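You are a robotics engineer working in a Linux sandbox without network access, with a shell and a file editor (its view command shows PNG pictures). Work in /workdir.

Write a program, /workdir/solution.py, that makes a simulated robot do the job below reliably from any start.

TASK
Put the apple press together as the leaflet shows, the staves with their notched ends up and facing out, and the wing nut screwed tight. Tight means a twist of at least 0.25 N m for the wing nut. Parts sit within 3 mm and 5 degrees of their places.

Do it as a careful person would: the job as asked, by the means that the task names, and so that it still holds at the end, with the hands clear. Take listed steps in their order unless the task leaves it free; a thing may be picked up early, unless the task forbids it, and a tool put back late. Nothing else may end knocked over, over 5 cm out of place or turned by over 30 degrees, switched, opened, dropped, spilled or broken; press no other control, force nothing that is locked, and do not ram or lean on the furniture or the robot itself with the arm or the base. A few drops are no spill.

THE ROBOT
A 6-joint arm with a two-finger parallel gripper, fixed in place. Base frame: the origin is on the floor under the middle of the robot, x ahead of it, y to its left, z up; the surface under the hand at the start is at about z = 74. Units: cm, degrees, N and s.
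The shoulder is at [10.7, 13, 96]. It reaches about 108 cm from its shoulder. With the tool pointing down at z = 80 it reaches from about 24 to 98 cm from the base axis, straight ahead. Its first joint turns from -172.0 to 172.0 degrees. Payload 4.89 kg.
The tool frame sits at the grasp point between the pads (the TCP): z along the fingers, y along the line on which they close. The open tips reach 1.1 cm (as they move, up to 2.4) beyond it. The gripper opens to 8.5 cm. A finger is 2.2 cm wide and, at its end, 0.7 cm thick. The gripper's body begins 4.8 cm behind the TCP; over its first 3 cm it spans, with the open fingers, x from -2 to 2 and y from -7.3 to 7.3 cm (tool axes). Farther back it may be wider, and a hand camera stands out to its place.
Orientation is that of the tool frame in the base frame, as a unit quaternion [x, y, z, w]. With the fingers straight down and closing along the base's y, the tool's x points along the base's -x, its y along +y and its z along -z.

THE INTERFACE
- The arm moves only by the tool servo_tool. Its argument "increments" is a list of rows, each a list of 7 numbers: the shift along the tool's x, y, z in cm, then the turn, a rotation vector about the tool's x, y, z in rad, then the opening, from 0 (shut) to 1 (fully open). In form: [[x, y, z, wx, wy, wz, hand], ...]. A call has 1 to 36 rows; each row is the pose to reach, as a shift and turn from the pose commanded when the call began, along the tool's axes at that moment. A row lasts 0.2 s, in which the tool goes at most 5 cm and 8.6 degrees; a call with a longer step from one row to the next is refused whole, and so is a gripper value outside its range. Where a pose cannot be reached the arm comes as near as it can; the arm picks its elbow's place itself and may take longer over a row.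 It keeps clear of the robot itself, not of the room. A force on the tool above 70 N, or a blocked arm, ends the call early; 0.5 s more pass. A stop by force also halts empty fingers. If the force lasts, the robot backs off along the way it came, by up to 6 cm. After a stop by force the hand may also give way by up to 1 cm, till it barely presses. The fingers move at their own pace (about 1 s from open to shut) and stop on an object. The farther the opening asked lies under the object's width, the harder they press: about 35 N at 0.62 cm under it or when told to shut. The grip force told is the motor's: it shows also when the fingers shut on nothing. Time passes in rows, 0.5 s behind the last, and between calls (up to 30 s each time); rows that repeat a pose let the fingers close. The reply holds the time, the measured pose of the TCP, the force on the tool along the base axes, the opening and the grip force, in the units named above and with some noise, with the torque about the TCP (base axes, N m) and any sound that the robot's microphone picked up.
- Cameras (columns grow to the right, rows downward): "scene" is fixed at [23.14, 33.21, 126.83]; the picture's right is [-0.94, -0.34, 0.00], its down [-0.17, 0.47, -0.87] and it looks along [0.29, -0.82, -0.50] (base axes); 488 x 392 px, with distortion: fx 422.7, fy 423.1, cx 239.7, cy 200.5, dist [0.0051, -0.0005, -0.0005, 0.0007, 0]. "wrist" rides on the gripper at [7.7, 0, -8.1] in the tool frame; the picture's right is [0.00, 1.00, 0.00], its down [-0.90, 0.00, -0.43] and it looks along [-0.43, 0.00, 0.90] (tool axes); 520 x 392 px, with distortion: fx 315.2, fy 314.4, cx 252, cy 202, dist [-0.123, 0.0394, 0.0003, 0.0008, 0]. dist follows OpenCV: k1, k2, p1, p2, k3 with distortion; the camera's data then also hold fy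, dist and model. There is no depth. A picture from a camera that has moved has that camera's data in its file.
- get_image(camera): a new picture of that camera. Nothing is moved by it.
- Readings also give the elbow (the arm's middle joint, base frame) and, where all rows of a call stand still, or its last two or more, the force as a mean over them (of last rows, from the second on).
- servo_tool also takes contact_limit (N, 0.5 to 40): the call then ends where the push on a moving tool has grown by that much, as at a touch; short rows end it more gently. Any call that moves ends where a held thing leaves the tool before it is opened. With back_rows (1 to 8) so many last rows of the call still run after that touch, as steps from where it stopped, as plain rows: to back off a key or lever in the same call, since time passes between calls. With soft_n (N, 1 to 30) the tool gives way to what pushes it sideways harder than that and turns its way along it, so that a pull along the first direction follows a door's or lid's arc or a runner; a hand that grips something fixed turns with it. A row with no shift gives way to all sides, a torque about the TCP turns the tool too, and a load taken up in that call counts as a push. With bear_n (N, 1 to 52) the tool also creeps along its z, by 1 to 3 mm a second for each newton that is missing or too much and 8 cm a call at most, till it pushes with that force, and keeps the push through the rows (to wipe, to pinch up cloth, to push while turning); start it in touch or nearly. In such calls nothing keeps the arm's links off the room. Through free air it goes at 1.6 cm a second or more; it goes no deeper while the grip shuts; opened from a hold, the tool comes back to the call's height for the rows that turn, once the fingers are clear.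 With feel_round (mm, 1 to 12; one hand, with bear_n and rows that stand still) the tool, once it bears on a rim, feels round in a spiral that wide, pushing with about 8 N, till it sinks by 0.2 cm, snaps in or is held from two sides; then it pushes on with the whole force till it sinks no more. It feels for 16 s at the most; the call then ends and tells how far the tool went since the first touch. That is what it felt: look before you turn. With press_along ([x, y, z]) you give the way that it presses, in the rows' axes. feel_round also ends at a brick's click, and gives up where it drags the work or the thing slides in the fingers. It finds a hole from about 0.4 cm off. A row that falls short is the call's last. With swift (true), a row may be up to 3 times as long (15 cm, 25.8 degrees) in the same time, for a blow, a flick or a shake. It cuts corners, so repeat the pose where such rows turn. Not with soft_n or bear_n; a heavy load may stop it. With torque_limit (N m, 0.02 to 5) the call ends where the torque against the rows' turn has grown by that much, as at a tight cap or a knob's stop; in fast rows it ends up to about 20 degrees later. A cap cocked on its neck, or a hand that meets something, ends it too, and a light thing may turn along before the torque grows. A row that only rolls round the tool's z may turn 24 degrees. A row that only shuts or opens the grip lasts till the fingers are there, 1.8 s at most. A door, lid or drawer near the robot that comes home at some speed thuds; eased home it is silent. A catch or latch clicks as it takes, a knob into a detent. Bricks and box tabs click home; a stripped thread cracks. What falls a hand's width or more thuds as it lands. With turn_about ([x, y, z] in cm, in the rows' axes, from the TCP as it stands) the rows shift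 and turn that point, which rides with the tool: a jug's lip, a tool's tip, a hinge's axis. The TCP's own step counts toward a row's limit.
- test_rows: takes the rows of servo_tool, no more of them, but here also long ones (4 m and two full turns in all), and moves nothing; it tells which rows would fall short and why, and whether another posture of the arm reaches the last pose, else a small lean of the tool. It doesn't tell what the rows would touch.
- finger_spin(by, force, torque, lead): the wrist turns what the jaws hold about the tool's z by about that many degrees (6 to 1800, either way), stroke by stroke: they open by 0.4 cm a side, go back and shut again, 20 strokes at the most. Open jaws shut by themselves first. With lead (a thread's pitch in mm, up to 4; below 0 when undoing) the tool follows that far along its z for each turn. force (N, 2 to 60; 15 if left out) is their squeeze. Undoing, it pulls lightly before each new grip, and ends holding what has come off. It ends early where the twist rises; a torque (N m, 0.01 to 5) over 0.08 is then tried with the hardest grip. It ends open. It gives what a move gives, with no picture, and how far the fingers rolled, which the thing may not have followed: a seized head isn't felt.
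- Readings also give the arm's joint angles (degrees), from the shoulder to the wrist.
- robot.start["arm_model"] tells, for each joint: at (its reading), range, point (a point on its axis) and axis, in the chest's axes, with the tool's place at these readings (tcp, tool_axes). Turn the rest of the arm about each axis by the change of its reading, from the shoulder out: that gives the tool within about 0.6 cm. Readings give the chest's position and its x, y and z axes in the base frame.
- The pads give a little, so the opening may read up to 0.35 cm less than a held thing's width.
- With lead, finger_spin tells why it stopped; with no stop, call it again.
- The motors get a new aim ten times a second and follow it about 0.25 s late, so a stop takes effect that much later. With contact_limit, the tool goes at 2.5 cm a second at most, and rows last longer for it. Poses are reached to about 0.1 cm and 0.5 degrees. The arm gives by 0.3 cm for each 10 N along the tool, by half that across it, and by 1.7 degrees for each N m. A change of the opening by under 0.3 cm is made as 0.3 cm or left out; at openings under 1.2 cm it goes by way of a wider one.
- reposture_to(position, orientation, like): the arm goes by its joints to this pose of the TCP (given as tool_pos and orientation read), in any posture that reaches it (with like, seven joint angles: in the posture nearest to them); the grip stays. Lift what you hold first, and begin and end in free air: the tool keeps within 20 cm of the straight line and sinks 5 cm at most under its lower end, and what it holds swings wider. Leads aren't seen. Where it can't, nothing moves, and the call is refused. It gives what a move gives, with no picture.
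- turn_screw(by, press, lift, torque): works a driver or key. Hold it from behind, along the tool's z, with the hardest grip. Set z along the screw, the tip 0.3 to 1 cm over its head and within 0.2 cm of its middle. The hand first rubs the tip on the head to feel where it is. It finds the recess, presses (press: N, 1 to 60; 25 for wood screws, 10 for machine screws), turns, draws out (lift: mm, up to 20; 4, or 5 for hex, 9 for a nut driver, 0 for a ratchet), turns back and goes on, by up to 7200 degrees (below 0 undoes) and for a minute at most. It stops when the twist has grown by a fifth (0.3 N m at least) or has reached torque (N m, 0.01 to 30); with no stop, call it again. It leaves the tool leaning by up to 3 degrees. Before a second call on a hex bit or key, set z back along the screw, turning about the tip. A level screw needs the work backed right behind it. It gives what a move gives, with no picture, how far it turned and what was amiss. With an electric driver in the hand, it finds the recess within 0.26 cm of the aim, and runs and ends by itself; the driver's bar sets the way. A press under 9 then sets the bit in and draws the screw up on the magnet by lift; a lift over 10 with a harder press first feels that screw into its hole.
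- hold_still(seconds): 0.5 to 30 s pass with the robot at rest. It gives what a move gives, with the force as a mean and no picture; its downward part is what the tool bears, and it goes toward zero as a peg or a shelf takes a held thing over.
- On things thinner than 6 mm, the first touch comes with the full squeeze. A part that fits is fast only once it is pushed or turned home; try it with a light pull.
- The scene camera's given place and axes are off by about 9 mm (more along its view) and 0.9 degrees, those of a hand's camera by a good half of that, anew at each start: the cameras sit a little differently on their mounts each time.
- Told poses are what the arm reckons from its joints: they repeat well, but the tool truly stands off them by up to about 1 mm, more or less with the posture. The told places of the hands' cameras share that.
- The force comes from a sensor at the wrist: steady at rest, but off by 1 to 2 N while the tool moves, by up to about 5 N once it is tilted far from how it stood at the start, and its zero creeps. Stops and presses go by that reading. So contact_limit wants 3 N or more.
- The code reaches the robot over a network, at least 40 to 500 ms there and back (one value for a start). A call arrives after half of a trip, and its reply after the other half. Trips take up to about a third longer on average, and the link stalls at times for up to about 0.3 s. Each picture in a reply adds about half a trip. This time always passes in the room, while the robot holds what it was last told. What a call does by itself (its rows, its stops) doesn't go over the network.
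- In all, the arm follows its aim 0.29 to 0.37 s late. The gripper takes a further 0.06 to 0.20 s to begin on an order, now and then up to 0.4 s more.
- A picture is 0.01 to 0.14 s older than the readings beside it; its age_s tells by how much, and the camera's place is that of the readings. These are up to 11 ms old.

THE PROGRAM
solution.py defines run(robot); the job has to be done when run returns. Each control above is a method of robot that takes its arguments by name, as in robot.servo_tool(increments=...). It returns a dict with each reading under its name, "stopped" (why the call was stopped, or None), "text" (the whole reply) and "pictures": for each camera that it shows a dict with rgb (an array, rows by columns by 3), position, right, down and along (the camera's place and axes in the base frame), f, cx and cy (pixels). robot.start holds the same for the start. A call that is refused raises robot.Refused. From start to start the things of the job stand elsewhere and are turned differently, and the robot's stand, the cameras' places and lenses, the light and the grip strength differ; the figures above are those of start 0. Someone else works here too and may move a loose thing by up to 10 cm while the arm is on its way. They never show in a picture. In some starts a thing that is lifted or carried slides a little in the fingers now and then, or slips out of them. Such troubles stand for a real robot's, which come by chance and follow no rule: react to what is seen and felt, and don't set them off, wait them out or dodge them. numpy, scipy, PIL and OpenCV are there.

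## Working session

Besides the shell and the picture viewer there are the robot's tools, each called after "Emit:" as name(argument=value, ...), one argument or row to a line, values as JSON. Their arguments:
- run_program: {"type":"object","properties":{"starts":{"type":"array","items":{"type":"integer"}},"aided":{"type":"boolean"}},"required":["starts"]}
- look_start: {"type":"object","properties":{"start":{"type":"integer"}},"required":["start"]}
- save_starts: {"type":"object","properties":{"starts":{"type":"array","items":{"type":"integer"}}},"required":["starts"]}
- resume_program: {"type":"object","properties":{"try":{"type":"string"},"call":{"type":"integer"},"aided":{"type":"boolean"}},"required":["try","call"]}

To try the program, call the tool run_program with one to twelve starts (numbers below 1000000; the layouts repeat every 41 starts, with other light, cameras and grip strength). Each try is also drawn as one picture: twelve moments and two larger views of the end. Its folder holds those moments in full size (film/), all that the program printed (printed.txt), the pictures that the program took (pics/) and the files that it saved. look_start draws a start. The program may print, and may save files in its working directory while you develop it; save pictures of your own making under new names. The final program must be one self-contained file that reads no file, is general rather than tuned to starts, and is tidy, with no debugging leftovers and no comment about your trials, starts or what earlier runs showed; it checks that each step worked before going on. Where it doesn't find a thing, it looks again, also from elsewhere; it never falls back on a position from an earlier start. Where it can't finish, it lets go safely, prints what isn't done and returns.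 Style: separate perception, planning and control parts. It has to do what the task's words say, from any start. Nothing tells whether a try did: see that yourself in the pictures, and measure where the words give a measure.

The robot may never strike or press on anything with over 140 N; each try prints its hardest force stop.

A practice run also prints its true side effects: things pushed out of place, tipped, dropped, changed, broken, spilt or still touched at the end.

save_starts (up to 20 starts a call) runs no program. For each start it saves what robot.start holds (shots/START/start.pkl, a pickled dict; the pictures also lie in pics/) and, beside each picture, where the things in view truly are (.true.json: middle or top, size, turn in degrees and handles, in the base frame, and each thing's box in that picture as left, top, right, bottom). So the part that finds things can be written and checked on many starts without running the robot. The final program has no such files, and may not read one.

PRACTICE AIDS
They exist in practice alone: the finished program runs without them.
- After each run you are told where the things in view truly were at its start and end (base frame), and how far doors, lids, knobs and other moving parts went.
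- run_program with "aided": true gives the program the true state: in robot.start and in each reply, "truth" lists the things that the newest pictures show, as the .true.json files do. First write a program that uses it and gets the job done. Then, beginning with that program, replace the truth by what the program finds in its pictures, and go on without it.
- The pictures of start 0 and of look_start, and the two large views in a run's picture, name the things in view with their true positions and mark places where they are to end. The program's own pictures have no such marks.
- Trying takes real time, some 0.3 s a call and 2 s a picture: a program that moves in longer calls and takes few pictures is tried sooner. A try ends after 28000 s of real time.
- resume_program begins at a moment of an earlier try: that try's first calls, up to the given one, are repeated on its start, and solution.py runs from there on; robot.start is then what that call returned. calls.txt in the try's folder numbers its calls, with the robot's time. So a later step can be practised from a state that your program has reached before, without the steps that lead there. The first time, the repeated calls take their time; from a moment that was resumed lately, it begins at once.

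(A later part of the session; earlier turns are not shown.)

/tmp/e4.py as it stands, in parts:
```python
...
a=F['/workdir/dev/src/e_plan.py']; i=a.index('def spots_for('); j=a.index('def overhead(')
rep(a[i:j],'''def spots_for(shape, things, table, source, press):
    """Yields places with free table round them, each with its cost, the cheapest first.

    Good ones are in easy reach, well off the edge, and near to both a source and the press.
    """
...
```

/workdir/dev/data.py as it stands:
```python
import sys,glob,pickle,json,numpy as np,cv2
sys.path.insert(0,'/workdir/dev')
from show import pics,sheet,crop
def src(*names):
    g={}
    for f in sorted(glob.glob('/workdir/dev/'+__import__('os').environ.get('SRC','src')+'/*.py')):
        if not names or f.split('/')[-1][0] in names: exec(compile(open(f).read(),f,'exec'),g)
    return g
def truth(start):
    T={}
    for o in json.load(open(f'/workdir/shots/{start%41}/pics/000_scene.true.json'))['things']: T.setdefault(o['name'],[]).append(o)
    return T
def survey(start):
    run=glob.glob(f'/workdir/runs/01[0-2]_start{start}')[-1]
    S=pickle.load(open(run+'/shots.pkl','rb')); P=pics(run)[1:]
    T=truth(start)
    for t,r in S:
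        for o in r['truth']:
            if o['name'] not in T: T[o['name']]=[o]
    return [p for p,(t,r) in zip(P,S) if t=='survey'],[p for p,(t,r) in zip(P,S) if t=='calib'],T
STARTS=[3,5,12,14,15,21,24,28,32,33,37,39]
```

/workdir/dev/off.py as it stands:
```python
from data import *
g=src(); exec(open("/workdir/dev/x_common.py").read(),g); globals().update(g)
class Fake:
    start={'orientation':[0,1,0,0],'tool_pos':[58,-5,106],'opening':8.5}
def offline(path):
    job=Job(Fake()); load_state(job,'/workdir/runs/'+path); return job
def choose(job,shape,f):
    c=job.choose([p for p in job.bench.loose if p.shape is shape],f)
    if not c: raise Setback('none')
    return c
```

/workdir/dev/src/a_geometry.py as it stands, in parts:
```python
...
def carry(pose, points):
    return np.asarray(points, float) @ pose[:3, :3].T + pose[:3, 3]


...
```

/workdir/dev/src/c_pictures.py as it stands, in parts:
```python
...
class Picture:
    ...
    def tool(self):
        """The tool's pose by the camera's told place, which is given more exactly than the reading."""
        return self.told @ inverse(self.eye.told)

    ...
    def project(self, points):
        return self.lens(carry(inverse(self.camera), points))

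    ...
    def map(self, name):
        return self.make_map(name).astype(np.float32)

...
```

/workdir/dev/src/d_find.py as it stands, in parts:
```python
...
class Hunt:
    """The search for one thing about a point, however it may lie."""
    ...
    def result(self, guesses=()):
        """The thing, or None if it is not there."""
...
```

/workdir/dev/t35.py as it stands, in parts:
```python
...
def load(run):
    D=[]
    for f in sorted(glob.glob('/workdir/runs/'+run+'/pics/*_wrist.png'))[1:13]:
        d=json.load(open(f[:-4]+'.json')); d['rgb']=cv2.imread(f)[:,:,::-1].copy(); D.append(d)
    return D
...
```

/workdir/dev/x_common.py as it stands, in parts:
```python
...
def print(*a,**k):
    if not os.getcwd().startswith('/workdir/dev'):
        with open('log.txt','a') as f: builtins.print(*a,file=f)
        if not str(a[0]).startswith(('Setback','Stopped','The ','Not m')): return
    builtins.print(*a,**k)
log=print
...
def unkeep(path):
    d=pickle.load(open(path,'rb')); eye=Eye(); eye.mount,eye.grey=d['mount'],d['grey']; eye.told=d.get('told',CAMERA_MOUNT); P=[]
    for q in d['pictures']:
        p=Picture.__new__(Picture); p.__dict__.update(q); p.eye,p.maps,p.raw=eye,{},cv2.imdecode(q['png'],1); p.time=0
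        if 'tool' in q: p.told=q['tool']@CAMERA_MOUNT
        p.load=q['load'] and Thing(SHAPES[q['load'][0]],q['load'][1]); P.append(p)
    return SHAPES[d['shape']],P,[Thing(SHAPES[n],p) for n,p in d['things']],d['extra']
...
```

```bash
cd /workdir; grep -n "^collar" -A40 runs/069_start97/log.txt | grep -v support | cut -c1-150 | head -70; grep -n "^hoop" -A16 runs/069_start94/log.txt | grep -v support| cut -c1-150; grep "twist" runs/069_start94/log.txt; ls runs/069_start97/*held.jpg | tail -6
```

```text
236:collar [47.32  7.64 74.59] cost 2.8 True lean 12
237-  confirm 0.83 [-0.01  0.09  0.   -0.   -0.    2.36]
238-  confirm 0.00 [ 0.   -0.    0.   -0.    0.   -0.35]
239-Setback: the collar is not where it was
240-   at [49.32  7.1  85.37] t 865.4  [0.2, 0.1, -1.4] 6.17 
242-  hunt collar 1.18 [42.47 12.45 74.59] down [-0. -0.  1.]  0.91 0.95 0.06
243-  found collar off 99.00
244:collar [42.47 12.45 74.59] cost 2.9 True lean 12
245-  confirm 0.68 [-0.02  0.21  0.    0.    0.    3.97]
246-  confirm 0.50 [ 0.    0.02  0.   -0.   -0.    1.67]
247-   shut t 899.7  [-0.7, 0.0, -0.4] 3.79 
248-  held 0.61 0.51 0.70 [ 0.19  0.02 -0.36 -1.39  8.49  0.  ]
249-  base [-0.   -0.04 -0.38]
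251-   down [-0.02 -0.06  2.59  0.13 -0.08 -0.07] t 915.0 STOP [0.2, -0.3, 0.7] 3.79 
252-   down [-0.06 -0.06  2.45 -0.06  0.08 -0.06] t 916.3  [0.4, -0.6, 6.5] 3.79 
253-   down [-0.02 -0.05  2.1  -0.06  0.08 -0.06] t 917.4  [-0.4, -0.5, 7.2] 3.79 
254-   down [-0.1  -0.08  1.6  -0.16  0.29 -0.06] t 918.7 STOP [0.7, -0.7, -0.4] 3.76 
255-   down [-0.1  -0.07  1.6  -0.21  0.4  -0.06] t 920.0 STOP [0.7, -0.5, 0.8] 3.76 
256-   down [-0.1  -0.07  1.6  -0.11  0.19 -0.06] t 921.4 STOP [0.4, -0.2, 0.3] 3.76 
257-   seat 0 short 1.61 err [0.11 0.06]
258-  held 0.52 0.35 0.83 [-0.17 -0.03  0.52  0.72 -4.33  0.01]
259-  base [ 0.03 -0.02 -0.26]
261-   down [-0.06  0.    3.31  0.02 -0.01  0.35] t 930.3 STOP [1.1, -0.6, 0.3] 3.76 
262-   down [-0.08 -0.    3.27 -0.08  0.45  0.24] t 931.8 STOP [1.2, -0.8, 0.0] 3.76 
263-   down [-0.18 -0.07  3.13  0.07  0.39  0.12] t 933.4 STOP [3.2, -1.9, 0.5] 3.76 
264-   down [-0.23 -0.05  2.23  0.    0.24  0.01] t 935.3  [5.5, -3.6, 1.2] 3.76 
265-   down [-0.22 -0.08  2.14 -0.14  0.56 -0.01] t 936.6 STOP [3.4, -3.5, 0.2] 3.76 
266-   seat 1 short 2.14 err [0.23 0.04]
267-   down [ 0.   -0.01  3.36  0.05  0.13  0.01] t 942.5 STOP [1.3, -0.7, 0.6] 3.76 
268-   down [-0.12 -0.03  3.19 -0.14  0.56 -0.01] t 944.1 STOP [1.7, -0.4, 0.9] 3.76 
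269-   seat 2 short 3.19 err [ 0.1  -0.17]
270-   down [-0.13  0.02  3.13 -0.01  0.24 -0.13] t 948.5 STOP [2.6, -0.9, 0.6] 3.76 
271-   down [-0.17  0.04  2.2   0.2   0.34 -0.14] t 950.3  [2.3, -3.8, 1.7] 3.76 
272-   down [-0.17  0.06  2.18  0.32  0.64 -0.15] t 951.6 STOP [0.4, -3.1, 0.3] 3.76 
273-   seat 3 short 2.18 err [0.19 0.09]
274-   down [-0.11 -0.03  3.37  0.03  0.25  0.34] t 957.5 STOP [0.7, -0.8, 0.6] 3.76 
275-   down [-0.09 -0.05  3.39 -0.16  0.66  0.35] t 958.9 STOP [1.0, -0.5, 0.0] 3.76 
276-   seat 4 short 3.39 err [-0.08  0.06]
277-   down [-0.01 -0.07  2.12 -0.33 -0.16 -0.1 ] t 963.4 STOP [0.3, 0.2, 1.0] 3.76 
278-   down [-0.   -0.08  2.12 -0.33 -0.16 -0.1 ] t 964.6 STOP [-0.1, 0.2, 1.1] 3.76 
279-   seat 5 short 2.12 err [0.19 0.05]
280-  held 0.81 0.76 0.82 [-0.16 -0.02  0.1  -1.08  7.14 -0.01]
281-  base [ 0.01 -0.03 -0.32]
283-   down [ 0.06  0.03  3.55 -0.04  0.67  0.02] t 973.8 STOP [3.2, -2.9, 1.2] 3.72 
284-   down [ 0.08  0.03  3.58 -0.32  0.17 -0.12] t 975.2 STOP [3.2, -1.3, 1.0] 3.72 
217:hoop [ 68.04 -55.56  74.86] cost 1.8 True lean 12
218-  confirm 0.98 [ 0.1  -0.02  0.   -0.   -0.   -0.08]
219-  confirm 0.92 [ 0.01 -0.    0.   -0.01 -0.01  0.  ]
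220-   shut t 823.5  [-1.2, 0.8, 0.4] 1.4 
221-  held 0.27 0.52 0.65 [ 0.06 -0.01 -0.49 -0.04 -3.74  0.05]
222-  base [0.06 0.01 0.14]
224-   down [ 0.01 -0.04  1.76 -0.04  0.04 -0.14] t 840.6  [-0.5, 0.1, -1.7] 1.4 
225-   down [ 0.04 -0.03  0.6  -0.04  0.04 -0.14] t 841.9  [-0.4, 0.5, -1.5] 1.4 
226-   down [-0.02 -0.02  0.06  0.07  0.06 -0.15] t 843.7 STOP [-0.5, 0.6, 0.7] 1.4 
227-   seat 0 short 0.05 err [-0.02 -0.02]
229-STATE 465 t 846.8
230-follower [100.63 -50.7   78.55] cost 3.4 True lean 52
231-  confirm 0.66 [ 0.26 -0.13  0.   -0.   -0.    0.03]
232-  confirm 0.37 [ 0.02 -0.02  0.   -0.   -0.    1.72]
233-Setback: the follower is not where it was
   twist [-0.71, -0.43, 0.36]
   twist [-0.56, -0.33, 0.39]
   twist [0.2, -0.05, 0.71]
runs/069_start97/0909_held.jpg
runs/069_start97/0924_held.jpg
runs/069_start97/0967_held.jpg
runs/069_start97/1060_held.jpg
runs/069_start97/1116_held.jpg
runs/069_start97/1166_held.jpg
```

```bash
cd /workdir; sed -n 284,345p runs/069_start97/log.txt | grep -v support | cut -c1-130; echo; sed -n '230,$p' runs/069_start94/log.txt | grep -v support | cut -c1-150; python3 - <<'E'
import cv2,glob,numpy as np
fs=sorted(glob.glob('/workdir/runs/069_start97/*lost.jpg'))+['/workdir/runs/069_start97/0909_held.jpg','/workdir/runs/069_start97/0924_held.jpg']+sorted(glob.glob('/workdir/runs/069_start94/*lost.jpg'))[-1:]
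print(fs); I=[cv2.resize(cv2.imread(f),None,fx=.7,fy=.7,interpolation=cv2.INTER_AREA) for f in fs[-4:]]
cv2.imwrite('/workdir/v/a.png',np.vstack([np.hstack(I[:2]),np.hstack(I[2:])]))
E
```

```text
   down [ 0.08  0.03  3.58 -0.32  0.17 -0.12] t 975.2 STOP [3.2, -1.3, 1.0] 3.72 
   down [ 0.01 -0.04  3.5  -0.2   0.47 -0.12] t 976.9 STOP [3.4, -2.1, 0.8] 3.72 
   down [-0.11 -0.08  3.33 -0.24  0.83 -0.12] t 978.9 STOP [1.0, -0.1, 0.1] 3.72 
   seat 6 short 3.33 err [0.12 0.06]
   down [-0.05 -0.04  3.51  0.15  0.25 -0.12] t 984.5 STOP [3.1, -1.3, 0.8] 3.72 
   down [-0.08 -0.06  3.46  0.01  0.57 -0.23] t 986.1 STOP [1.7, -0.6, 0.2] 3.72 
   seat 7 short 3.46 err [ 0.04 -0.28]
   down [-0.09 -0.03  3.34  0.35  0.09  0.24] t 989.3 STOP [1.3, -0.9, 0.0] 3.72 
   down [-0.18 -0.03  3.24  0.32  0.71  0.24] t 990.7 STOP [3.4, -3.1, 1.1] 3.72 
   seat 8 short 3.24 err [0.23 0.33]
   down [-0.01  0.06  3.49 -0.36  0.27 -0.23] t 996.6 STOP [0.0, 0.5, -1.2] 3.72 
   down [-0.06  0.03  2.86 -0.41  0.38 -0.23] t 998.5 STOP [0.9, -0.2, -0.2] 3.72 
   seat 9 short 2.86 err [-0.21 -0.24]
   down [ 0.06  0.11  2.39 -0.17 -0.14 -0.23] t 1005.5 STOP [-3.0, 0.1, -1.1] 3.72 
   down [ 0.14  0.12  0.7  -0.02 -0.2  -0.23] t 1007.0  [-6.5, 0.5, 0.8] 3.72 
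   down [ 0.14  0.12  0.02 -0.17 -0.14 -0.23] t 1008.9 STOP [-4.0, 0.5, 0.6] 3.72 
   seat 10 short 0.02 err [0.11 0.09]
STATE 599 t 1012.3
wing nut [58.34 29.3  75.16] cost 7.1 False lean 30
  confirm 0.92 [-0.13  0.12  0.   -0.   -0.    0.07]
  confirm 0.93 [-0.01  0.01  0.    0.    0.   -0.02]
   shut t 1051.1  [-1.0, 0.4, 1.1] 5.56 
  held 0.86 0.81 0.72 [-0.  0.  0.  0.  0.  0.]
   down [ 0.01 -0.05  0.05  0.03  0.37 -0.05] t 1066.6 STOP [-0.2, 0.6, -1.1] 5.56 
  hunt wing nut 1.21 [58.11 38.92 75.16] down [0. 1. 0.]  0.97 0.96 0.12
  found wing nut off 99.00
wing nut [58.11 38.92 75.16] cost 3.0 False lean 45
  confirm 0.79 [-0.06 -0.    0.   -0.   -0.   -1.66]
  confirm 0.54 [ 0.04  0.05  0.   -0.   -0.    0.72]
   shut t 1107.1  [0.1, -0.6, 1.4] 5.56 
  held 0.81 0.62 0.68 [ 0.  0.  0.  0. -0. -0.]
   down [ 0.01 -0.04 -0.04 -0.08 -0.13  0.11] t 1120.5 STOP [-0.9, -0.8, 1.8] 5.56 
wing nut [58.   39.   75.69] cost 0.0 True lean 0
  swung hoop 0.72 -0.2  0.57 48.3
  swung block 0.71 0.3  0.70 0.8
  confirm 0.94 [ 0.08 -0.02  0.    0.    0.   -0.23]
  confirm 0.96 [-0.01  0.02  0.    0.    0.   -0.07]
   shut t 1157.1  [0.3, -0.4, 0.2] 5.56 
  held 0.90 0.86 0.76 [ 0. -0. -0. -0.  0.  0.]
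  base [-0.   -0.03 -0.21]
   down [-0.   -0.1   0.18 -0.24 -0.    0.12] t 1172.7 STOP [0.2, -0.9, -0.5] 5.56 
   seat 0 short 0.18 err [-0.1 -0. ]
   turn 250 [-0.04 -0.01 -0.4 ] [0.06, 0.02, 0.05] t 1175.9  [-1.6, -3.3, 2.4] 5.56 
   pull [ 0.    0.    0.    0.    0.   -0.16] t 1177.9 STOP [0.1, -0.6, -0.3] 5.56 
   turn 430 [-0.03 -0.08 -0.12] [-0.01, -0.18, 0.07] t 1187.2  [-1.0, -0.4, 3.8] 5.56 
   turn 611 [-0.02 -0.06 -0.1 ] [0.08, 0.1, 0.06] t 1196.3  [0.3, -0.8, 5.5] 5.56 
   turn 791 [-0.03 -0.1  -0.07] [0.0, 0.04, 0.04] t 1205.6  [-0.7, -0.3, 4.8] 5.56 

follower [100.63 -50.7   78.55] cost 3.4 True lean 52
  confirm 0.66 [ 0.26 -0.13  0.   -0.   -0.    0.03]
  confirm 0.37 [ 0.02 -0.02  0.   -0.   -0.    1.72]
Setback: the follower is not where it was
   at [ 93.85 -46.46  88.78] t 858.0  [0.3, 0.1, -0.3] 5.33 
  hunt follower 1.25 [100.77 -50.77  78.55] down [0. 0. 1.]  0.97 0.99 0.46
  found follower off 99.00
follower [100.77 -50.77  78.55] cost 3.9 True lean 52
  confirm 0.83 [-0.06  0.02  0.   -0.   -0.    1.52]
  confirm 0.98 [-0.03  0.    0.    0.   -0.    3.19]
   shut t 893.5  [1.6, -0.1, 0.5] 2.95 
  held 0.43 0.15 0.67 [-0.46 -0.39  0.18 -2.27  2.76  0.02]
  base [ 0.01  0.01 -0.03]
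   down [-0.   -0.03 13.62 -0.19 -0.13 -0.24] t 915.4  [-0.6, -0.2, -0.5] 2.95 
   down [ 0.03 -0.    0.64 -0.19 -0.13 -0.24] t 922.2  [-0.2, 0.1, -0.5] 2.95 
   down [ 0.02 -0.05  0.17 -0.28 -0.08 -0.22] t 924.0 STOP [-0.2, 0.1, 0.7] 2.95 
   seat 0 short 0.17 err [0.01 0.05]
STATE 507 t 927.0
block [58.9  -5.9  75.17] cost 0.6 True lean 0
  confirm 0.99 [ 0.11  0.02  0.    0.   -0.   -0.12]
  confirm 0.99 [-0.01  0.02 -0.   -0.    0.    0.16]
   shut t 943.1  [-1.0, 0.7, 1.2] 4.21 
  held 0.45 0.67 0.64 [ 0.    0.   -0.33  0.    0.    0.  ]
  base [ 0.05 -0.03  0.11]
   down [ 0.01 -0.02  4.5  -0.09  0.1   0.02] t 953.2  [-0.4, 0.5, -0.2] 4.21 
   down [ 0.02 -0.01  0.62 -0.09  0.1   0.02] t 955.5  [-0.6, 0.4, -0.2] 4.21 
   down [ 0.03 -0.02  0.04 -0.09  0.1   0.02] t 957.4 STOP [-0.6, 0.7, 0.6] 4.21 
   seat 0 short 0.04 err [-0.03  0.02]
STATE 527 t 960.6
collar [66.76  8.26 74.59] cost 2.6 True lean 0
  confirm 0.90 [ 0.1   0.    0.   -0.    0.    0.29]
  confirm 0.82 [ 0.01  0.02  0.   -0.   -0.    2.24]
   shut t 973.3  [-0.9, 0.7, 0.0] 3.71 
  held 0.72 0.66 0.60 [ 0.  0. -0. -0.  0.  0.]
  base [-0.02 -0.01 -0.35]
   down [ 0.03  0.04  2.17  0.12 -0.04  0.19] t 986.3  [-0.8, 0.3, -0.4] 3.71 
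   down [0.02 0.06 0.59 0.19 0.05 0.19] t 987.8  [-0.6, 0.3, -0.8] 3.71 
   down [ 0.05  0.04  0.04  0.12 -0.04  0.19] t 989.7 STOP [-0.7, 0.9, 0.7] 3.71 
   seat 0 short 0.04 err [ 0.04 -0.05]
STATE 549 t 992.7
wing nut [71.29 28.78 75.16] cost 3.0 False lean 45
  confirm 0.88 [ 0.04  0.04  0.    0.   -0.   -0.25]
  confirm 0.68 [ 0.03  0.02  0.   -0.   -0.   -0.07]
   shut t 1012.1  [1.6, -0.3, -0.6] 5.54 
  held 0.80 0.74 0.64 [-0.  0. -0. -0. -0. -0.]
   down [ 0.03 -0.05  0.14 -0.08  0.12 -0.18] t 1024.8 STOP [0.6, -1.1, -0.5] 5.54 
wing nut [73.   27.   75.69] cost 0.0 True lean 0
  swung hoop 0.79 0.1  0.61 170.6
  swung block 0.66 0.2  0.66 0.3
  confirm 0.93 [ -0.11  -0.01   0.    -0.     0.   179.62]
  confirm 0.93 [ 0.  -0.   0.  -0.  -0.   0.1]
   shut t 1056.5  [-0.6, 0.1, 0.3] 5.54 
SABOTAGE wing nut [73.01 27.04 79.65]
Setback: the wing nut slipped out of the fingers
   at [73.01 27.04 79.65] t 1060.5 SABOTAGE [0.2, 1.1, 3.8] 0.0 
  hunt wing nut 1.21 [71.19 25.49 75.69] down [-0.  0.  1.]  0.95 0.89 0.17
  hunt wing nut 1.23 [71.19 25.49 75.69] down [-0. -0.  1.]  0.96 0.93 0.17
  found wing nut off 99.00
wing nut [71.19 25.49 75.69] cost 0.0 True lean 0
  swung hoop 0.80 0.1  0.61 9.3
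  swung block 0.64 -0.1  0.67 -0.0
  confirm 1.00 [ 0.02 -0.01  0.   -0.    0.    0.11]
  confirm 1.00 [ 0.01 -0.    0.   -0.    0.   -0.03]
   shut t 1145.2  [-0.6, 0.5, 0.5] 5.54 
  held 0.90 0.81 0.75 [ 0.  0.  0. -0.  0.  0.]
  base [-0.02 -0.02 -0.11]
   down [-0.04 -0.01  0.25 -0.07 -0.13  0.06] t 1164.3 STOP [0.6, 0.6, 0.1] 5.54 
   seat 0 short 0.25 err [-0.01  0.04]
   turn 250 [ 0.08  0.03 -0.47] [-0.06, -0.1, 0.04] t 1167.6  [-0.3, 0.6, 2.6] 5.54 
   pull [ 0.    0.    0.01  0.   -0.    0.26] t 1169.7 STOP [-1.6, 0.8, -1.6] 5.54 
   turn 430 [ 0.1   0.17 -0.12] [-0.05, -0.1, 0.03] t 1179.2  [2.9, 1.2, 3.8] 5.54 
   turn 610 [ 0.13  0.24 -0.1 ] [-0.05, -0.07, 0.04] t 1188.9  [3.7, 3.0, 3.4] 5.54 
   turn 790 [ 0.18  0.32 -0.07] [-0.05, -0.06, 0.05] t 1197.9  [5.4, 2.4, 4.3] 5.54 
   turn 970 [ 0.19  0.3  -0.1 ] [0.04, -0.06, 0.05] t 1207.4  [6.4, 0.7, 3.7] 5.54 
   turn 1150 [ 0.16  0.33 -0.08] [0.0, -0.03, 0.07] t 1216.4  [6.8, 0.8, 3.3] 5.54 
   turn 1330 [ 0.15  0.23 -0.08] [0.0, -0.1, 0.05] t 1225.5  [1.4, 1.3, 4.5] 5.54 
   turn 1510 [ 0.11  0.19 -0.07] [-0.01, -0.06, 0.05] t 1234.6  [2.0, 1.1, 3.8] 5.54 
   turn 1690 [ 0.11  0.21 -0.1 ] [-0.01, -0.18, 0.04] t 1243.6  [1.8, 1.0, 3.9] 5.54 
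   turn 1869 [ 0.08  0.22 -0.09] [-0.13, -0.23, 0.05] t 1252.5  [4.0, 3.0, 2.4] 5.54 
   turn 2049 [ 0.18  0.32 -0.09] [0.05, -0.26, 0.07] t 1261.5  [6.9, 0.5, 3.1] 5.54 
   turn 2229 [ 0.11  0.18 -0.09] [-0.13, -0.02, 0.05] t 1271.3  [1.3, 2.3, 3.8] 5.54 
   turn 2266 [-0.06  0.07 -0.02] [-0.08, -0.22, -0.36] t 1279.1 stopped in row 4: the torque grew by the amount asked; the commanded pose is now the m
   twist [-0.71, -0.43, 0.36]
   twist [-0.56, -0.33, 0.39]
   twist [0.2, -0.05, 0.71]
   tight after 2266.0704223268676
  swung hoop 0.79 -0.0  0.61 170.8
  swung block 0.71 0.0  0.71 0.1
The press is put together; its wing nut is tight at 0.71 N m.
['/workdir/runs/069_start97/0863_lost.jpg', '/workdir/runs/069_start97/0909_held.jpg', '/workdir/runs/069_start97/0924_held.jpg', '/workdir/runs/069_start94/0856_lost.jpg']
```

View /workdir/v/a.png

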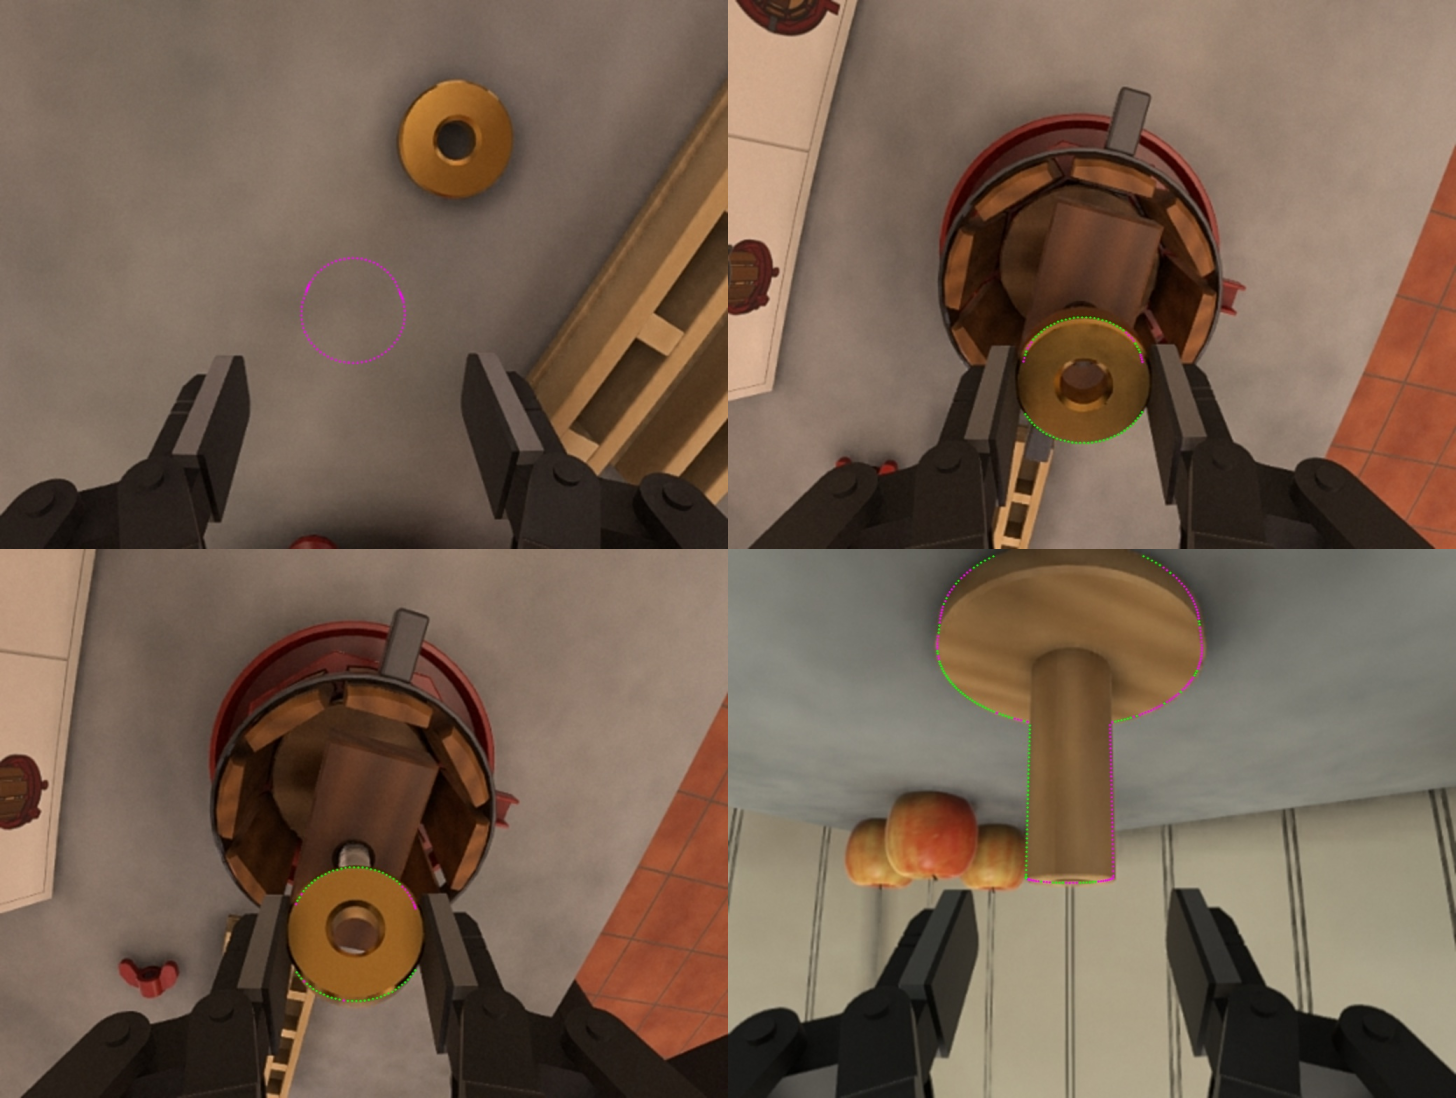

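```bash
cd /workdir; python3 - <<'E'
import glob,re,collections
C=collections.defaultdict(collections.Counter); W=[]
for f in sorted(glob.glob('runs/0[3-9]*/log.txt')):
    L=open(f).read().split('\n'); name=None;k=None
    for l in L+['x cost ']:
        if ' cost ' in l:
            if k is not None:
                C[name][k]+=1
                if k>1: W.append((f[5:-8],name,k))
            name=l.split('[')[0].strip();k=None
        m=re.match(r'   seat (\d+)',l)
        if m:k=int(m[1])
for n in C: print(n,sorted(C[n].items()))
print(W)
E
grep -c "would not go" runs/0[3-9]*/log.txt | grep -v ":0"; grep -n "COLLAR" dev/src/b_shapes.py; grep -n "def dark_patch" -B3 -A22 dev/src/*.py | cut -d- -f3- | cut -c1-140; grep -n "class Edges" -A75 dev/src/c_pictures.py
```

```text
wing nut [(0, 40)]
strainer [(0, 49), (14, 3)]
stave [(0, 344), (1, 7), (2, 3), (4, 1), (8, 1), (9, 1), (14, 9)]
hoop [(0, 41)]
follower [(0, 38), (14, 6)]
block [(0, 37)]
collar [(0, 36), (10, 1)]
[('047_start80', 'strainer', 14), ('047_start80', 'strainer', 14), ('047_start80', 'strainer', 14), ('047_start80', 'stave', 14), ('047_start80', 'stave', 14), ('047_start80', 'stave', 14), ('047_start80', 'stave', 14), ('047_start80', 'stave', 14), ('047_start80', 'stave', 14), ('047_start80', 'stave', 14), ('047_start80', 'stave', 9), ('047_start80', 'stave', 14), ('047_start80', 'stave', 14), ('047_start80', 'follower', 14), ('047_start80', 'follower', 14), ('047_start80', 'follower', 14), ('047_start80', 'follower', 14), ('047_start80', 'follower', 14), ('047_start80', 'follower', 14), ('052_start65', 'stave', 2), ('066_start2', 'stave', 2), ('066_start2', 'stave', 8), ('066_start2', 'stave', 2), ('069_start94', 'stave', 4), ('069_start97', 'collar', 10)]
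runs/047_start80/log.txt:18
22:COLLAR_RADIUS, COLLAR_TOP = 1.83, 1.18
108:    return Shape("collar", "brass", [Drum(COLLAR_RADIUS, 0, COLLAR_TOP)])
129:FOLLOWER, BLOCK, COLLAR, NUT = make_follower(), make_block(), make_collar(), make_nut()
OUTLINE, SHADE, CREASE = range(3)


dev/src/a_geometry.py:175:def dark_patch(loop, dark_inside=True, face=1.0):
    """The edges of a level loop (anticlockwise) where a face meets something darker."""
    loop = np.asarray(loop, float)
    ends = np.roll(loop, -1, 0)
    inward = unit(np.cross(UP, ends - loop))
    return loop, ends, inward if dark_inside else -inward, np.tile(UP * face, (len(loop), 1)), np.full(len(loop), SHADE)


def crease(start, end, face):
    """An edge between two faces, either of which may be the darker."""
    return [start], [end], [np.cross(face, np.subtract(end, start))], [face], [CREASE]


class Shape:
    """A thing's form: convex solids of one colour, and dark patches and creases on their faces.

    Where given, only the solids of outlined show as edges, and those of bulk take up its room.
    """

    def __init__(self, name, colour, solids, patches=(), outlined=None, bulk=None):
        self.name, self.colour, self.solids = name, colour, solids
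        self.outlined = solids if outlined is None else outlined
        self.bulk = bulk or solids
158:class Edges:
159-    """The edges of a thing in one picture: where its shape puts them, and where they are seen."""
160-
161-    def __init__(self, picture, thing, reach, others=(), held=False):
162-        self.picture, self.thing, self.held = picture, thing, held
163-        view = self.view()
164-        eye = inverse(view)[:3, 3]
165-        spacing = 3.0 * np.linalg.norm(eye - thing.shape.middle) / picture.focal[0]
166-        points, tangent, outward, kind = thing.shape.edges(eye, spacing)
167-        pixels = picture.lens(carry(view, points))
168-        along = picture.lens(carry(view, points + 0.01 * unit(tangent))) - pixels
169-        keep = picture.within(pixels, 4) & (np.linalg.norm(along, axis=1) > 1e-3)
170-        along = along / np.maximum(np.linalg.norm(along, axis=1, keepdims=True), 1e-9)
171-        normal = along[:, ::-1] * [1, -1]
172-        out = picture.lens(carry(view, points + 0.01 * unit(outward))) - pixels
173-        normal *= np.where((normal * out).sum(1) < 0, -1, 1)[:, None]
174-        if not held:
175-            keep &= picture.shows(pixels)
176-        elif thing.shape is not PAD_MARKS:
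177-            keep &= (sample(picture.map("fingers"), pixels) < 0.5) | (kind == CREASE)
178-        world = picture.camera @ view
179-        for other in others:
180-            if other is not thing and keep.any():
181-                relative = inverse(other.pose) @ world
182-                keep[keep] = ~other.shape.hides(carry(relative, eye), carry(relative, points[keep]), 0.05)
183-        self.points, self.normal, self.kind = points[keep], normal[keep], kind[keep, None]
184-        self.worth = np.minimum(1, LONG_EDGE * spacing / np.linalg.norm(tangent[keep], axis=1))
185-        self.seen, self.weight = self.search(pixels[keep], along[keep], reach)
186-
187-    def view(self):
188-        """The thing's pose in the camera's axes; a held thing's pose is in the tool's frame."""
189-        camera = self.picture.eye.mount if self.held else self.picture.camera
190-        return inverse(camera) @ self.thing.pose
191-
192-    def search(self, pixels, along, reach):
193-        """Looks across each expected edge for a change of colour of the right kind."""
194-        if not len(pixels):
195-            return pixels, np.zeros(0)
196-        offsets = np.arange(-reach - 2, reach + 2.01, 0.5)
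197-        lines = pixels[:, None] + offsets[:, None] * self.normal[:, None]
198-        picture, colour = self.picture, self.thing.shape.colour
199-        rgb = sum(sample(picture.map("rgb"), lines + side * along[:, None]) for side in (-0.7, 0.7)) / 2
200-        slope = (rgb[:, 2:] - rgb[:, :-2])[:, 3:-3]
201-        strength = np.linalg.norm(slope, axis=2)
202-        score = np.where(self.kind == CREASE, strength, np.maximum(-slope @ [0.7, 0.5, 0.3], 0))
203-        if (self.kind == OUTLINE).any():
204-            belongs = sample(picture.map(colour), lines)
205-            leaves = np.clip(belongs[:, :-8] - belongs[:, 8:], 0, 1)
206-            outline = strength * leaves
207-            if colour == "iron":
208-                outline = np.maximum(outline, slope.mean(2))
209-            if colour == "brass" and self.held:
210-                outline = strength
211-            score = np.where(self.kind == OUTLINE, outline, score)
212-        strength = np.where(self.kind == SHADE, score, strength)
213-        peak = np.zeros(score.shape, bool)
214-        peak[:, 1:-1] = (strength[:, 1:-1] >= strength[:, :-2]) & (strength[:, 1:-1] > strength[:, 2:])
215-        offsets = offsets[4:-4]
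216-        rank = np.sqrt(score) * peak * np.exp(-0.5 * (offsets / (0.8 * reach)) ** 2)
217-        best = np.clip(rank.argmax(1), 1, len(offsets) - 2)
218-        rows = np.arange(len(best))
219-        before, at, after = (strength[rows, best + k] for k in (-1, 0, 1))
220-        finer = np.clip(0.5 * (before - after) / np.minimum(before - 2 * at + after, -1e-6), -0.5, 0.5)
221-        weight = step(score[rows, best] * peak[rows, best], 0.06, 0.06)
222-        return pixels + (offsets[best] + 0.5 * finer)[:, None] * self.normal, weight
223-
224-    def misfit(self):
225-        return ((self.picture.lens(carry(self.view(), self.points)) - self.seen) * self.normal).sum(1)
226-
227-    def slopes(self):
228-        """How the misfit changes with a twist of the thing and with one of the camera."""
229-        view = self.view()
230-        inside = carry(view, self.points)
231-        at = self.picture.lens(inside)
232-        slope = np.stack([((self.picture.lens(inside + 1e-3 * axis) - at) * self.normal).sum(1) / 1e-3
233-                          for axis in np.eye(3)], 1)
```

```bash
cd /workdir; python3 - <<'E'
import glob,re,collections
R=[]
for f in sorted(glob.glob('runs/0[3-9]*/log.txt')):
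    L=[l for l in open(f).read().split('\n') if 'support' not in l]
    for i,l in enumerate(L):
        if l.startswith('collar') and len(L)>i+4 and 'shut' in L[i+3]:
            print(f[5:-8],l[-8:],L[i+1][9:32],L[i+2][9:32],L[i+3].split(']')[1],L[i+4][6:60])
E
```

```text
044_start51 e lean 0  0.84 [ 0.08  0.07  0.   0.82 [ 0.01 -0.    0.   3.8   0.80 0.27 0.70 [0. 0. 0. 0. 0. 0.]
044_start52 e lean 0  0.88 [-0.04  0.03  0.   0.86 [ 0.01 -0.02  0.   3.75  k: the collar slipped out of the fingers
044_start52 e lean 0  0.88 [-0.07  0.01  0.   0.83 [0.05 0.01 0.   0  3.75   0.81 0.28 0.69 [0. 0. 0. 0. 0. 0.]
044_start53 e lean 0  0.88 [ 0.04  0.02  0.   0.85 [-0.   -0.    0.   3.8   0.82 0.74 0.72 [0. 0. 0. 0. 0. 0.]
044_start54 e lean 0  0.86 [ 0.    0.09  0.   0.86 [0.01 0.   0.   0  3.76   0.89 0.76 0.77 [0. 0. 0. 0. 0. 0.]
044_start55 e lean 0  0.82 [-0.02  0.02  0.   0.84 [ 0.02 -0.04  0.   3.76   0.79 0.72 0.64 [0. 0. 0. 0. 0. 0.]
044_start56  lean 12  0.82 [ 0.06  0.01  0.   0.55 [-0.01 -0.    0.   3.72   0.77 0.50 0.71 [0. 0. 0. 0. 0. 0.]
044_start57 e lean 0  0.89 [-0.07  0.04  0.   0.84 [-0.02 -0.01  0.   3.8   0.76 0.68 0.65 [0. 0. 0. 0. 0. 0.]
044_start59 e lean 0  0.92 [-0.09 -0.04  0.   0.89 [ 0.   -0.01  0.   3.72   0.90 0.30 0.76 [0. 0. 0. 0. 0. 0.]
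044_start60 e lean 0  0.73 [-0.02  0.02  0.   0.85 [-0.02  0.02  0.   3.77   0.82 0.64 0.68 [0. 0. 0. 0. 0. 0.]
044_start61 e lean 0  0.66 [-0.03 -0.01  0.   0.70 [-0.06  0.01  0.   3.76   0.81 0.67 0.66 [0. 0. 0. 0. 0. 0.]
044_start62 e lean 0  0.89 [ 0.01  0.01  0.   0.83 [-0.01 -0.01  0.   3.79   0.87 0.80 0.73 [0. 0. 0. 0. 0. 0.]
047_start57 e lean 0  0.91 [-0.06  0.01  0.   0.80 [-0.03  0.    0.   3.77   0.86 0.79 0.76 [0. 0. 0. 0. 0. 0.]
047_start57 e lean 0  0.76 [ 0.02 -0.02  0.   0.73 [ 0.    0.02  0.   3.72   0.87 0.81 0.76 [0. 0. 0. 0. 0. 0.]
047_start65 e lean 0  0.92 [ 0.02  0.01  0.   0.84 [-0.   -0.01  0.   3.76   0.74 0.22 0.66 [0. 0. 0. 0. 0. 0.]
047_start71 e lean 0  0.79 [-0.02  0.06  0.   0.81 [-0.    0.02  0.   3.75   0.90 0.76 0.81 [0. 0. 0. 0. 0. 0.]
047_start72  lean 12  0.75 [ 0.02  0.02 -0.   0.71 [ 0.02  0.01  0.   3.8   0.80 0.69 0.66 [0. 0. 0. 0. 0. 0.]
047_start76 e lean 0  0.79 [-0.01  0.04  0.   0.84 [-0.02  0.01  0.   3.79   0.76 0.73 0.72 [0. 0. 0. 0. 0. 0.]
047_start84 e lean 0  0.92 [ 0.05  0.07  0.   0.83 [-0.   0.   0.  -  3.81  k: the collar slipped out of the fingers
047_start84 e lean 0  0.93 [-0.04  0.06  0.   0.86 [ 0.02  0.    0.   3.81   0.89 0.34 0.79 [0. 0. 0. 0. 0. 0.]
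052_start234567 e lean 0  0.72 [-0.01  0.07  0.   0.67 [ 0.02 -0.02  0.   3.76   0.89 0.76 0.77 [0. 0. 0. 0. 0. 0.]
052_start57 e lean 0  0.85 [-0.08  0.02  0.   0.82 [-0.02 -0.    0.   3.8   0.80 0.69 0.65 [ 0.  0.  0.  0. -0.  0.]
052_start65 e lean 0  0.81 [-0.01  0.02  0.   0.71 [ 0.01 -0.    0.   3.72   0.69 0.55 0.63 [ 0.  0.  0. -0.  0. -0.]
052_start67 e lean 0  0.86 [-0.07  0.01  0.   0.93 [-0.01  0.01  0.   3.81   0.85 0.74 0.71 [ 0.  0.  0. -0.  0. -0.]
052_start72  lean 12  0.59 [ 0.04  0.04  0.   0.74 [-0.02 -0.06  0.   3.72   0.80 0.56 0.70 [-0.  0.  0. -0.  0. -0.]
052_start76 e lean 0  0.85 [-0.03  0.02  0.   0.82 [-0.01  0.01  0.   3.79   0.79 0.59 0.68 [ 0.  0.  0. -0.  0.  0.]
052_start80 e lean 0  0.90 [ 0.06 -0.04  0.   0.90 [ 0.02  0.02  0.   3.76   0.79 0.68 0.65 [0. 0. 0. 0. 0. 0.]
052_start84 e lean 0  0.81 [ 0.06  0.05  0.   0.86 [ 0.    0.    0.   3.75   0.97 0.84 0.82 [ 0.  0. -0. -0. -0.  0.]
062_start14 e lean 0  0.76 [-0.02 -0.06  0.   0.81 [ 0.02 -0.01  0.   3.76  GE collar [41.63 50.36 87.53]
062_start14 e lean 0  0.72 [ 0.11 -0.02  0.   0.74 [-0.05 -0.    0.   3.81   0.79 0.67 0.68 [ 0. -0.  0. -0.  0. -0.]
062_start22 e lean 0  0.68 [ 0.    0.14  0.   0.61 [-0.01 -0.01  0.   3.77   0.74 0.19 0.60 [-0.  0.  0. -0. -0. -0.]
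062_start3 e lean 0  0.80 [ 0.02 -0.    0.   0.85 [ 0.05 -0.01  0.   3.76  GE collar [ 55.7  -12.41  97.15]
062_start3 e lean 0  0.77 [0.05 0.   0.   0  0.76 [ 0.    0.02  0.   3.8  GE collar [55.53 -6.17 93.31]
062_start3 e lean 0  0.85 [-0.02  0.08  0.   0.76 [-0.02  0.01  0.   3.8   0.85 0.76 0.75 [ 0.  0.  0. -0.  0. -0.]
062_start30 e lean 0  0.87 [ 0.   -0.01  0.   0.89 [-0.03 -0.02  0.   3.8   0.86 0.75 0.75 [ 0.  0.  0. -0.  0.  0.]
064_start9 e lean 0  0.89 [-0.02 -0.05  0.   0.84 [-0.02 -0.02  0.   3.77   0.79 0.18 0.63 [ 0.  0.  0. -0.  0.  0.]
066_start19 e lean 0  0.88 [-0.02 -0.02  0.   0.84 [ 0.01 -0.03  0.   3.77   0.89 0.84 0.76 [ 0.  0.  0. -0.  0.  0.]
066_start19 e lean 0  0.88 [0.06 0.01 0.   0  0.75 [-0.01 -0.02  0.   3.77  GE collar [ 73.26  -4.52 102.37]
066_start19 e lean 0  0.77 [ 0.01 -0.    0.   0.76 [-0.   -0.01  0.   3.8   0.84 0.75 0.70 [0. 0. 0. 0. 0. 0.]
066_start26 e lean 0  0.87 [0.03 0.05 0.   0  0.85 [-0.    0.02  0.   3.8  GE collar [ 63.92 -21.6   87.59]
066_start26 e lean 0  0.94 [-0.01  0.07  0.   0.86 [ 0.01  0.01  0.   3.72   0.91 0.43 0.77 [0. 0. 0. 0. 0. 0.]
066_start8  lean 12  0.77 [ 0.04  0.03  0.   0.51 [ 0.01  0.01  0.   3.8  GE collar [ 49.37 -24.71  84.04]
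066_start8 e lean 0  0.68 [-0.    0.02  0.   0.67 [-0.   -0.04  0.   3.8   0.85 0.73 0.72 [ 0.  0.  0.  0.  0. -0.]
069_start83 e lean 0  0.76 [ 0.06  0.07  0.   0.85 [-0.03 -0.06  0.   3.81  GE collar [ 68.56 -15.71  91.27]
069_start83 e lean 0  0.85 [-0.01  0.02  0.   0.70 [-0.    0.01  0.   3.75   0.84 0.19 0.73 [ 0.  0.  0.  0.  0. -0.]
069_start86 e lean 0  0.58 [ 0.03 -0.05  0.   0.72 [ 0.01  0.07  0.   3.8   0.78 0.20 0.71 [ 0.  0.  0. -0. -0. -0.]
069_start94 e lean 0  0.90 [ 0.1   0.    0.   0.82 [ 0.01  0.02  0.   3.71   0.72 0.66 0.60 [ 0.  0. -0. -0.  0.  0.]
069_start97  lean 12  0.68 [-0.02  0.21  0.   0.50 [ 0.    0.02  0.   3.79   0.61 0.51 0.70 [ 0.19  0.02 -0.36 -1.39  8.49  0.  ]
```

```bash
cd /workdir/dev; cat > t62.py <<'E'
from off import *
I=[]
for f in sorted(glob.glob('/workdir/runs/06*/h*.pkl'))+sorted(glob.glob('/workdir/runs/052*/held*.pkl')):
    d=pickle.load(open(f,'rb'))
    if d['shape']!='collar': continue
    shape,P,things,pose=unkeep(f)
    if 'held' in f: c=carry(P[0].tool@pose,shape.middle); P=P[:1]
    else:
        if '069_start97' not in f and '066_start8' not in f: continue
        t=Hunt(shape,P,things,pose).result()
        if not t: continue
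        c=t.middle
    for p in P[:4]:
        u=p.project(c).round().astype(int); k=3 if 'held' in f else 9; r=150//k
        im=cv2.getRectSubPix(p.raw[:,:,::-1].copy(),(2*r,2*r),tuple(map(float,u))); I.append(cv2.resize(im,(300,300),interpolation=cv2.INTER_CUBIC))
print(len(I)); I=I[:20]; I+=[I[0]*0]*(20-len(I))
cv2.imwrite('/workdir/v/a.png',np.vstack([np.hstack(I[k:k+5]) for k in range(0,20,5)]))
E
python3 t62.py; cat t_dims.py | head -40
```

```text
  hunt collar 1.25 [ 42.89 -21.24  74.59] down [0. 0. 1.]  0.97 0.98 0.06
  hunt collar 1.18 [42.47 12.45 74.59] down [-0. -0.  1.]  0.91 0.95 0.06
31
from data import *; from vis import *
from scipy.spatial import cKDTree
g=src(); globals().update(g)
np.set_printoptions(precision=3,suppress=True,linewidth=170)
def true_base(T):
    o=T['press base'][0]; return flat(*o['centre'][:2],o['yaw']-90)@shift(x=-1.15)
def paramfit(make,names,sets,play=STANDING,reaches=(5,4,3,2,2,2),calib=True,get=None,put=None,prior=0.5):
    """sets: list of (thing, pictures)"""
    get=get or (lambda n:g[n]); put=put or (lambda n,v:g.__setitem__(n,v))
    n=len(names); p0=np.array([get(k) for k in names]); pri=[t.pose.copy() for t,_ in sets]
    for reach in reaches:
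        shape=g[make](); alts=[]
        for k in names:
            put(k,get(k)+0.02); alts.append(g[make]()); put(k,get(k)-0.02)
        N=np.zeros((n+12*len(sets),)*2); r=np.zeros(len(N)); N[:n,:n]=np.eye(n)/prior**2; r[:n]=(np.array([get(k) for k in names])-p0)/prior**2
        good=tot=0
        for i,(t,P) in enumerate(sets):
            t.shape=shape; idx=np.r_[np.arange(n),n+12*i+np.arange(12)]
            f=1/np.r_[play,MOUNT_PLAY if calib else np.full(6,1e-6)]**2
            off=np.r_[to_twist(inverse(pri[i])@t.pose),to_twist(inverse(CAMERA_MOUNT)@P[0].eye.mount)*calib]
            N[idx[n:],idx[n:]]+=f; r[idx[n:]]+=f*off
            for p in P:
                e=Edges(p,t,reach)
                if not len(e.points): continue
                v=e.view(); eye=inverse(v)[:3,3]; at=p.lens(carry(v,e.points)); J=[]
                for a in alts:
                    q,tan,_,_=a.edges(eye,0.05); d,j=cKDTree(q).query(e.points)
                    tt=unit(tan[j]); qq=q[j]+tt*((e.points-q[j])*tt).sum(1)[:,None]
                    J.append(np.where(d<0.07,((p.lens(carry(v,qq))-at)*e.normal).sum(1)/0.02,0))
                J=np.c_[np.array(J).T,np.hstack(e.slopes())]; m=e.misfit(); w=e.weight/(1+(m/(0.4*reach))**2)**2
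                N[np.ix_(idx,idx)]+=J.T@(J*w[:,None]); r[idx]+=J.T@(m*w); a,b=e.agreement(); good+=a; tot+=b
        c=-np.linalg.solve(N,r)
        for k,d in zip(names,c): put(k,get(k)+d)
        for i,(t,P) in enumerate(sets):
            t.pose=t.pose@from_twist(c[n+12*i:n+12*i+6])
            if calib: P[0].eye.mount=P[0].eye.mount@from_twist(c[n+12*i+6:n+12*i+12])
        print(round(good/tot,3),np.array([get(k) for k in names]))
    sd=np.sqrt(np.diag(np.linalg.inv(N)))[:n]
    print(', '.join(f'{k}={get(k):.3f}±{s:.3f}' for k,s in zip(names,sd)))
    for t,_ in sets: t.shape=g[make]()
```

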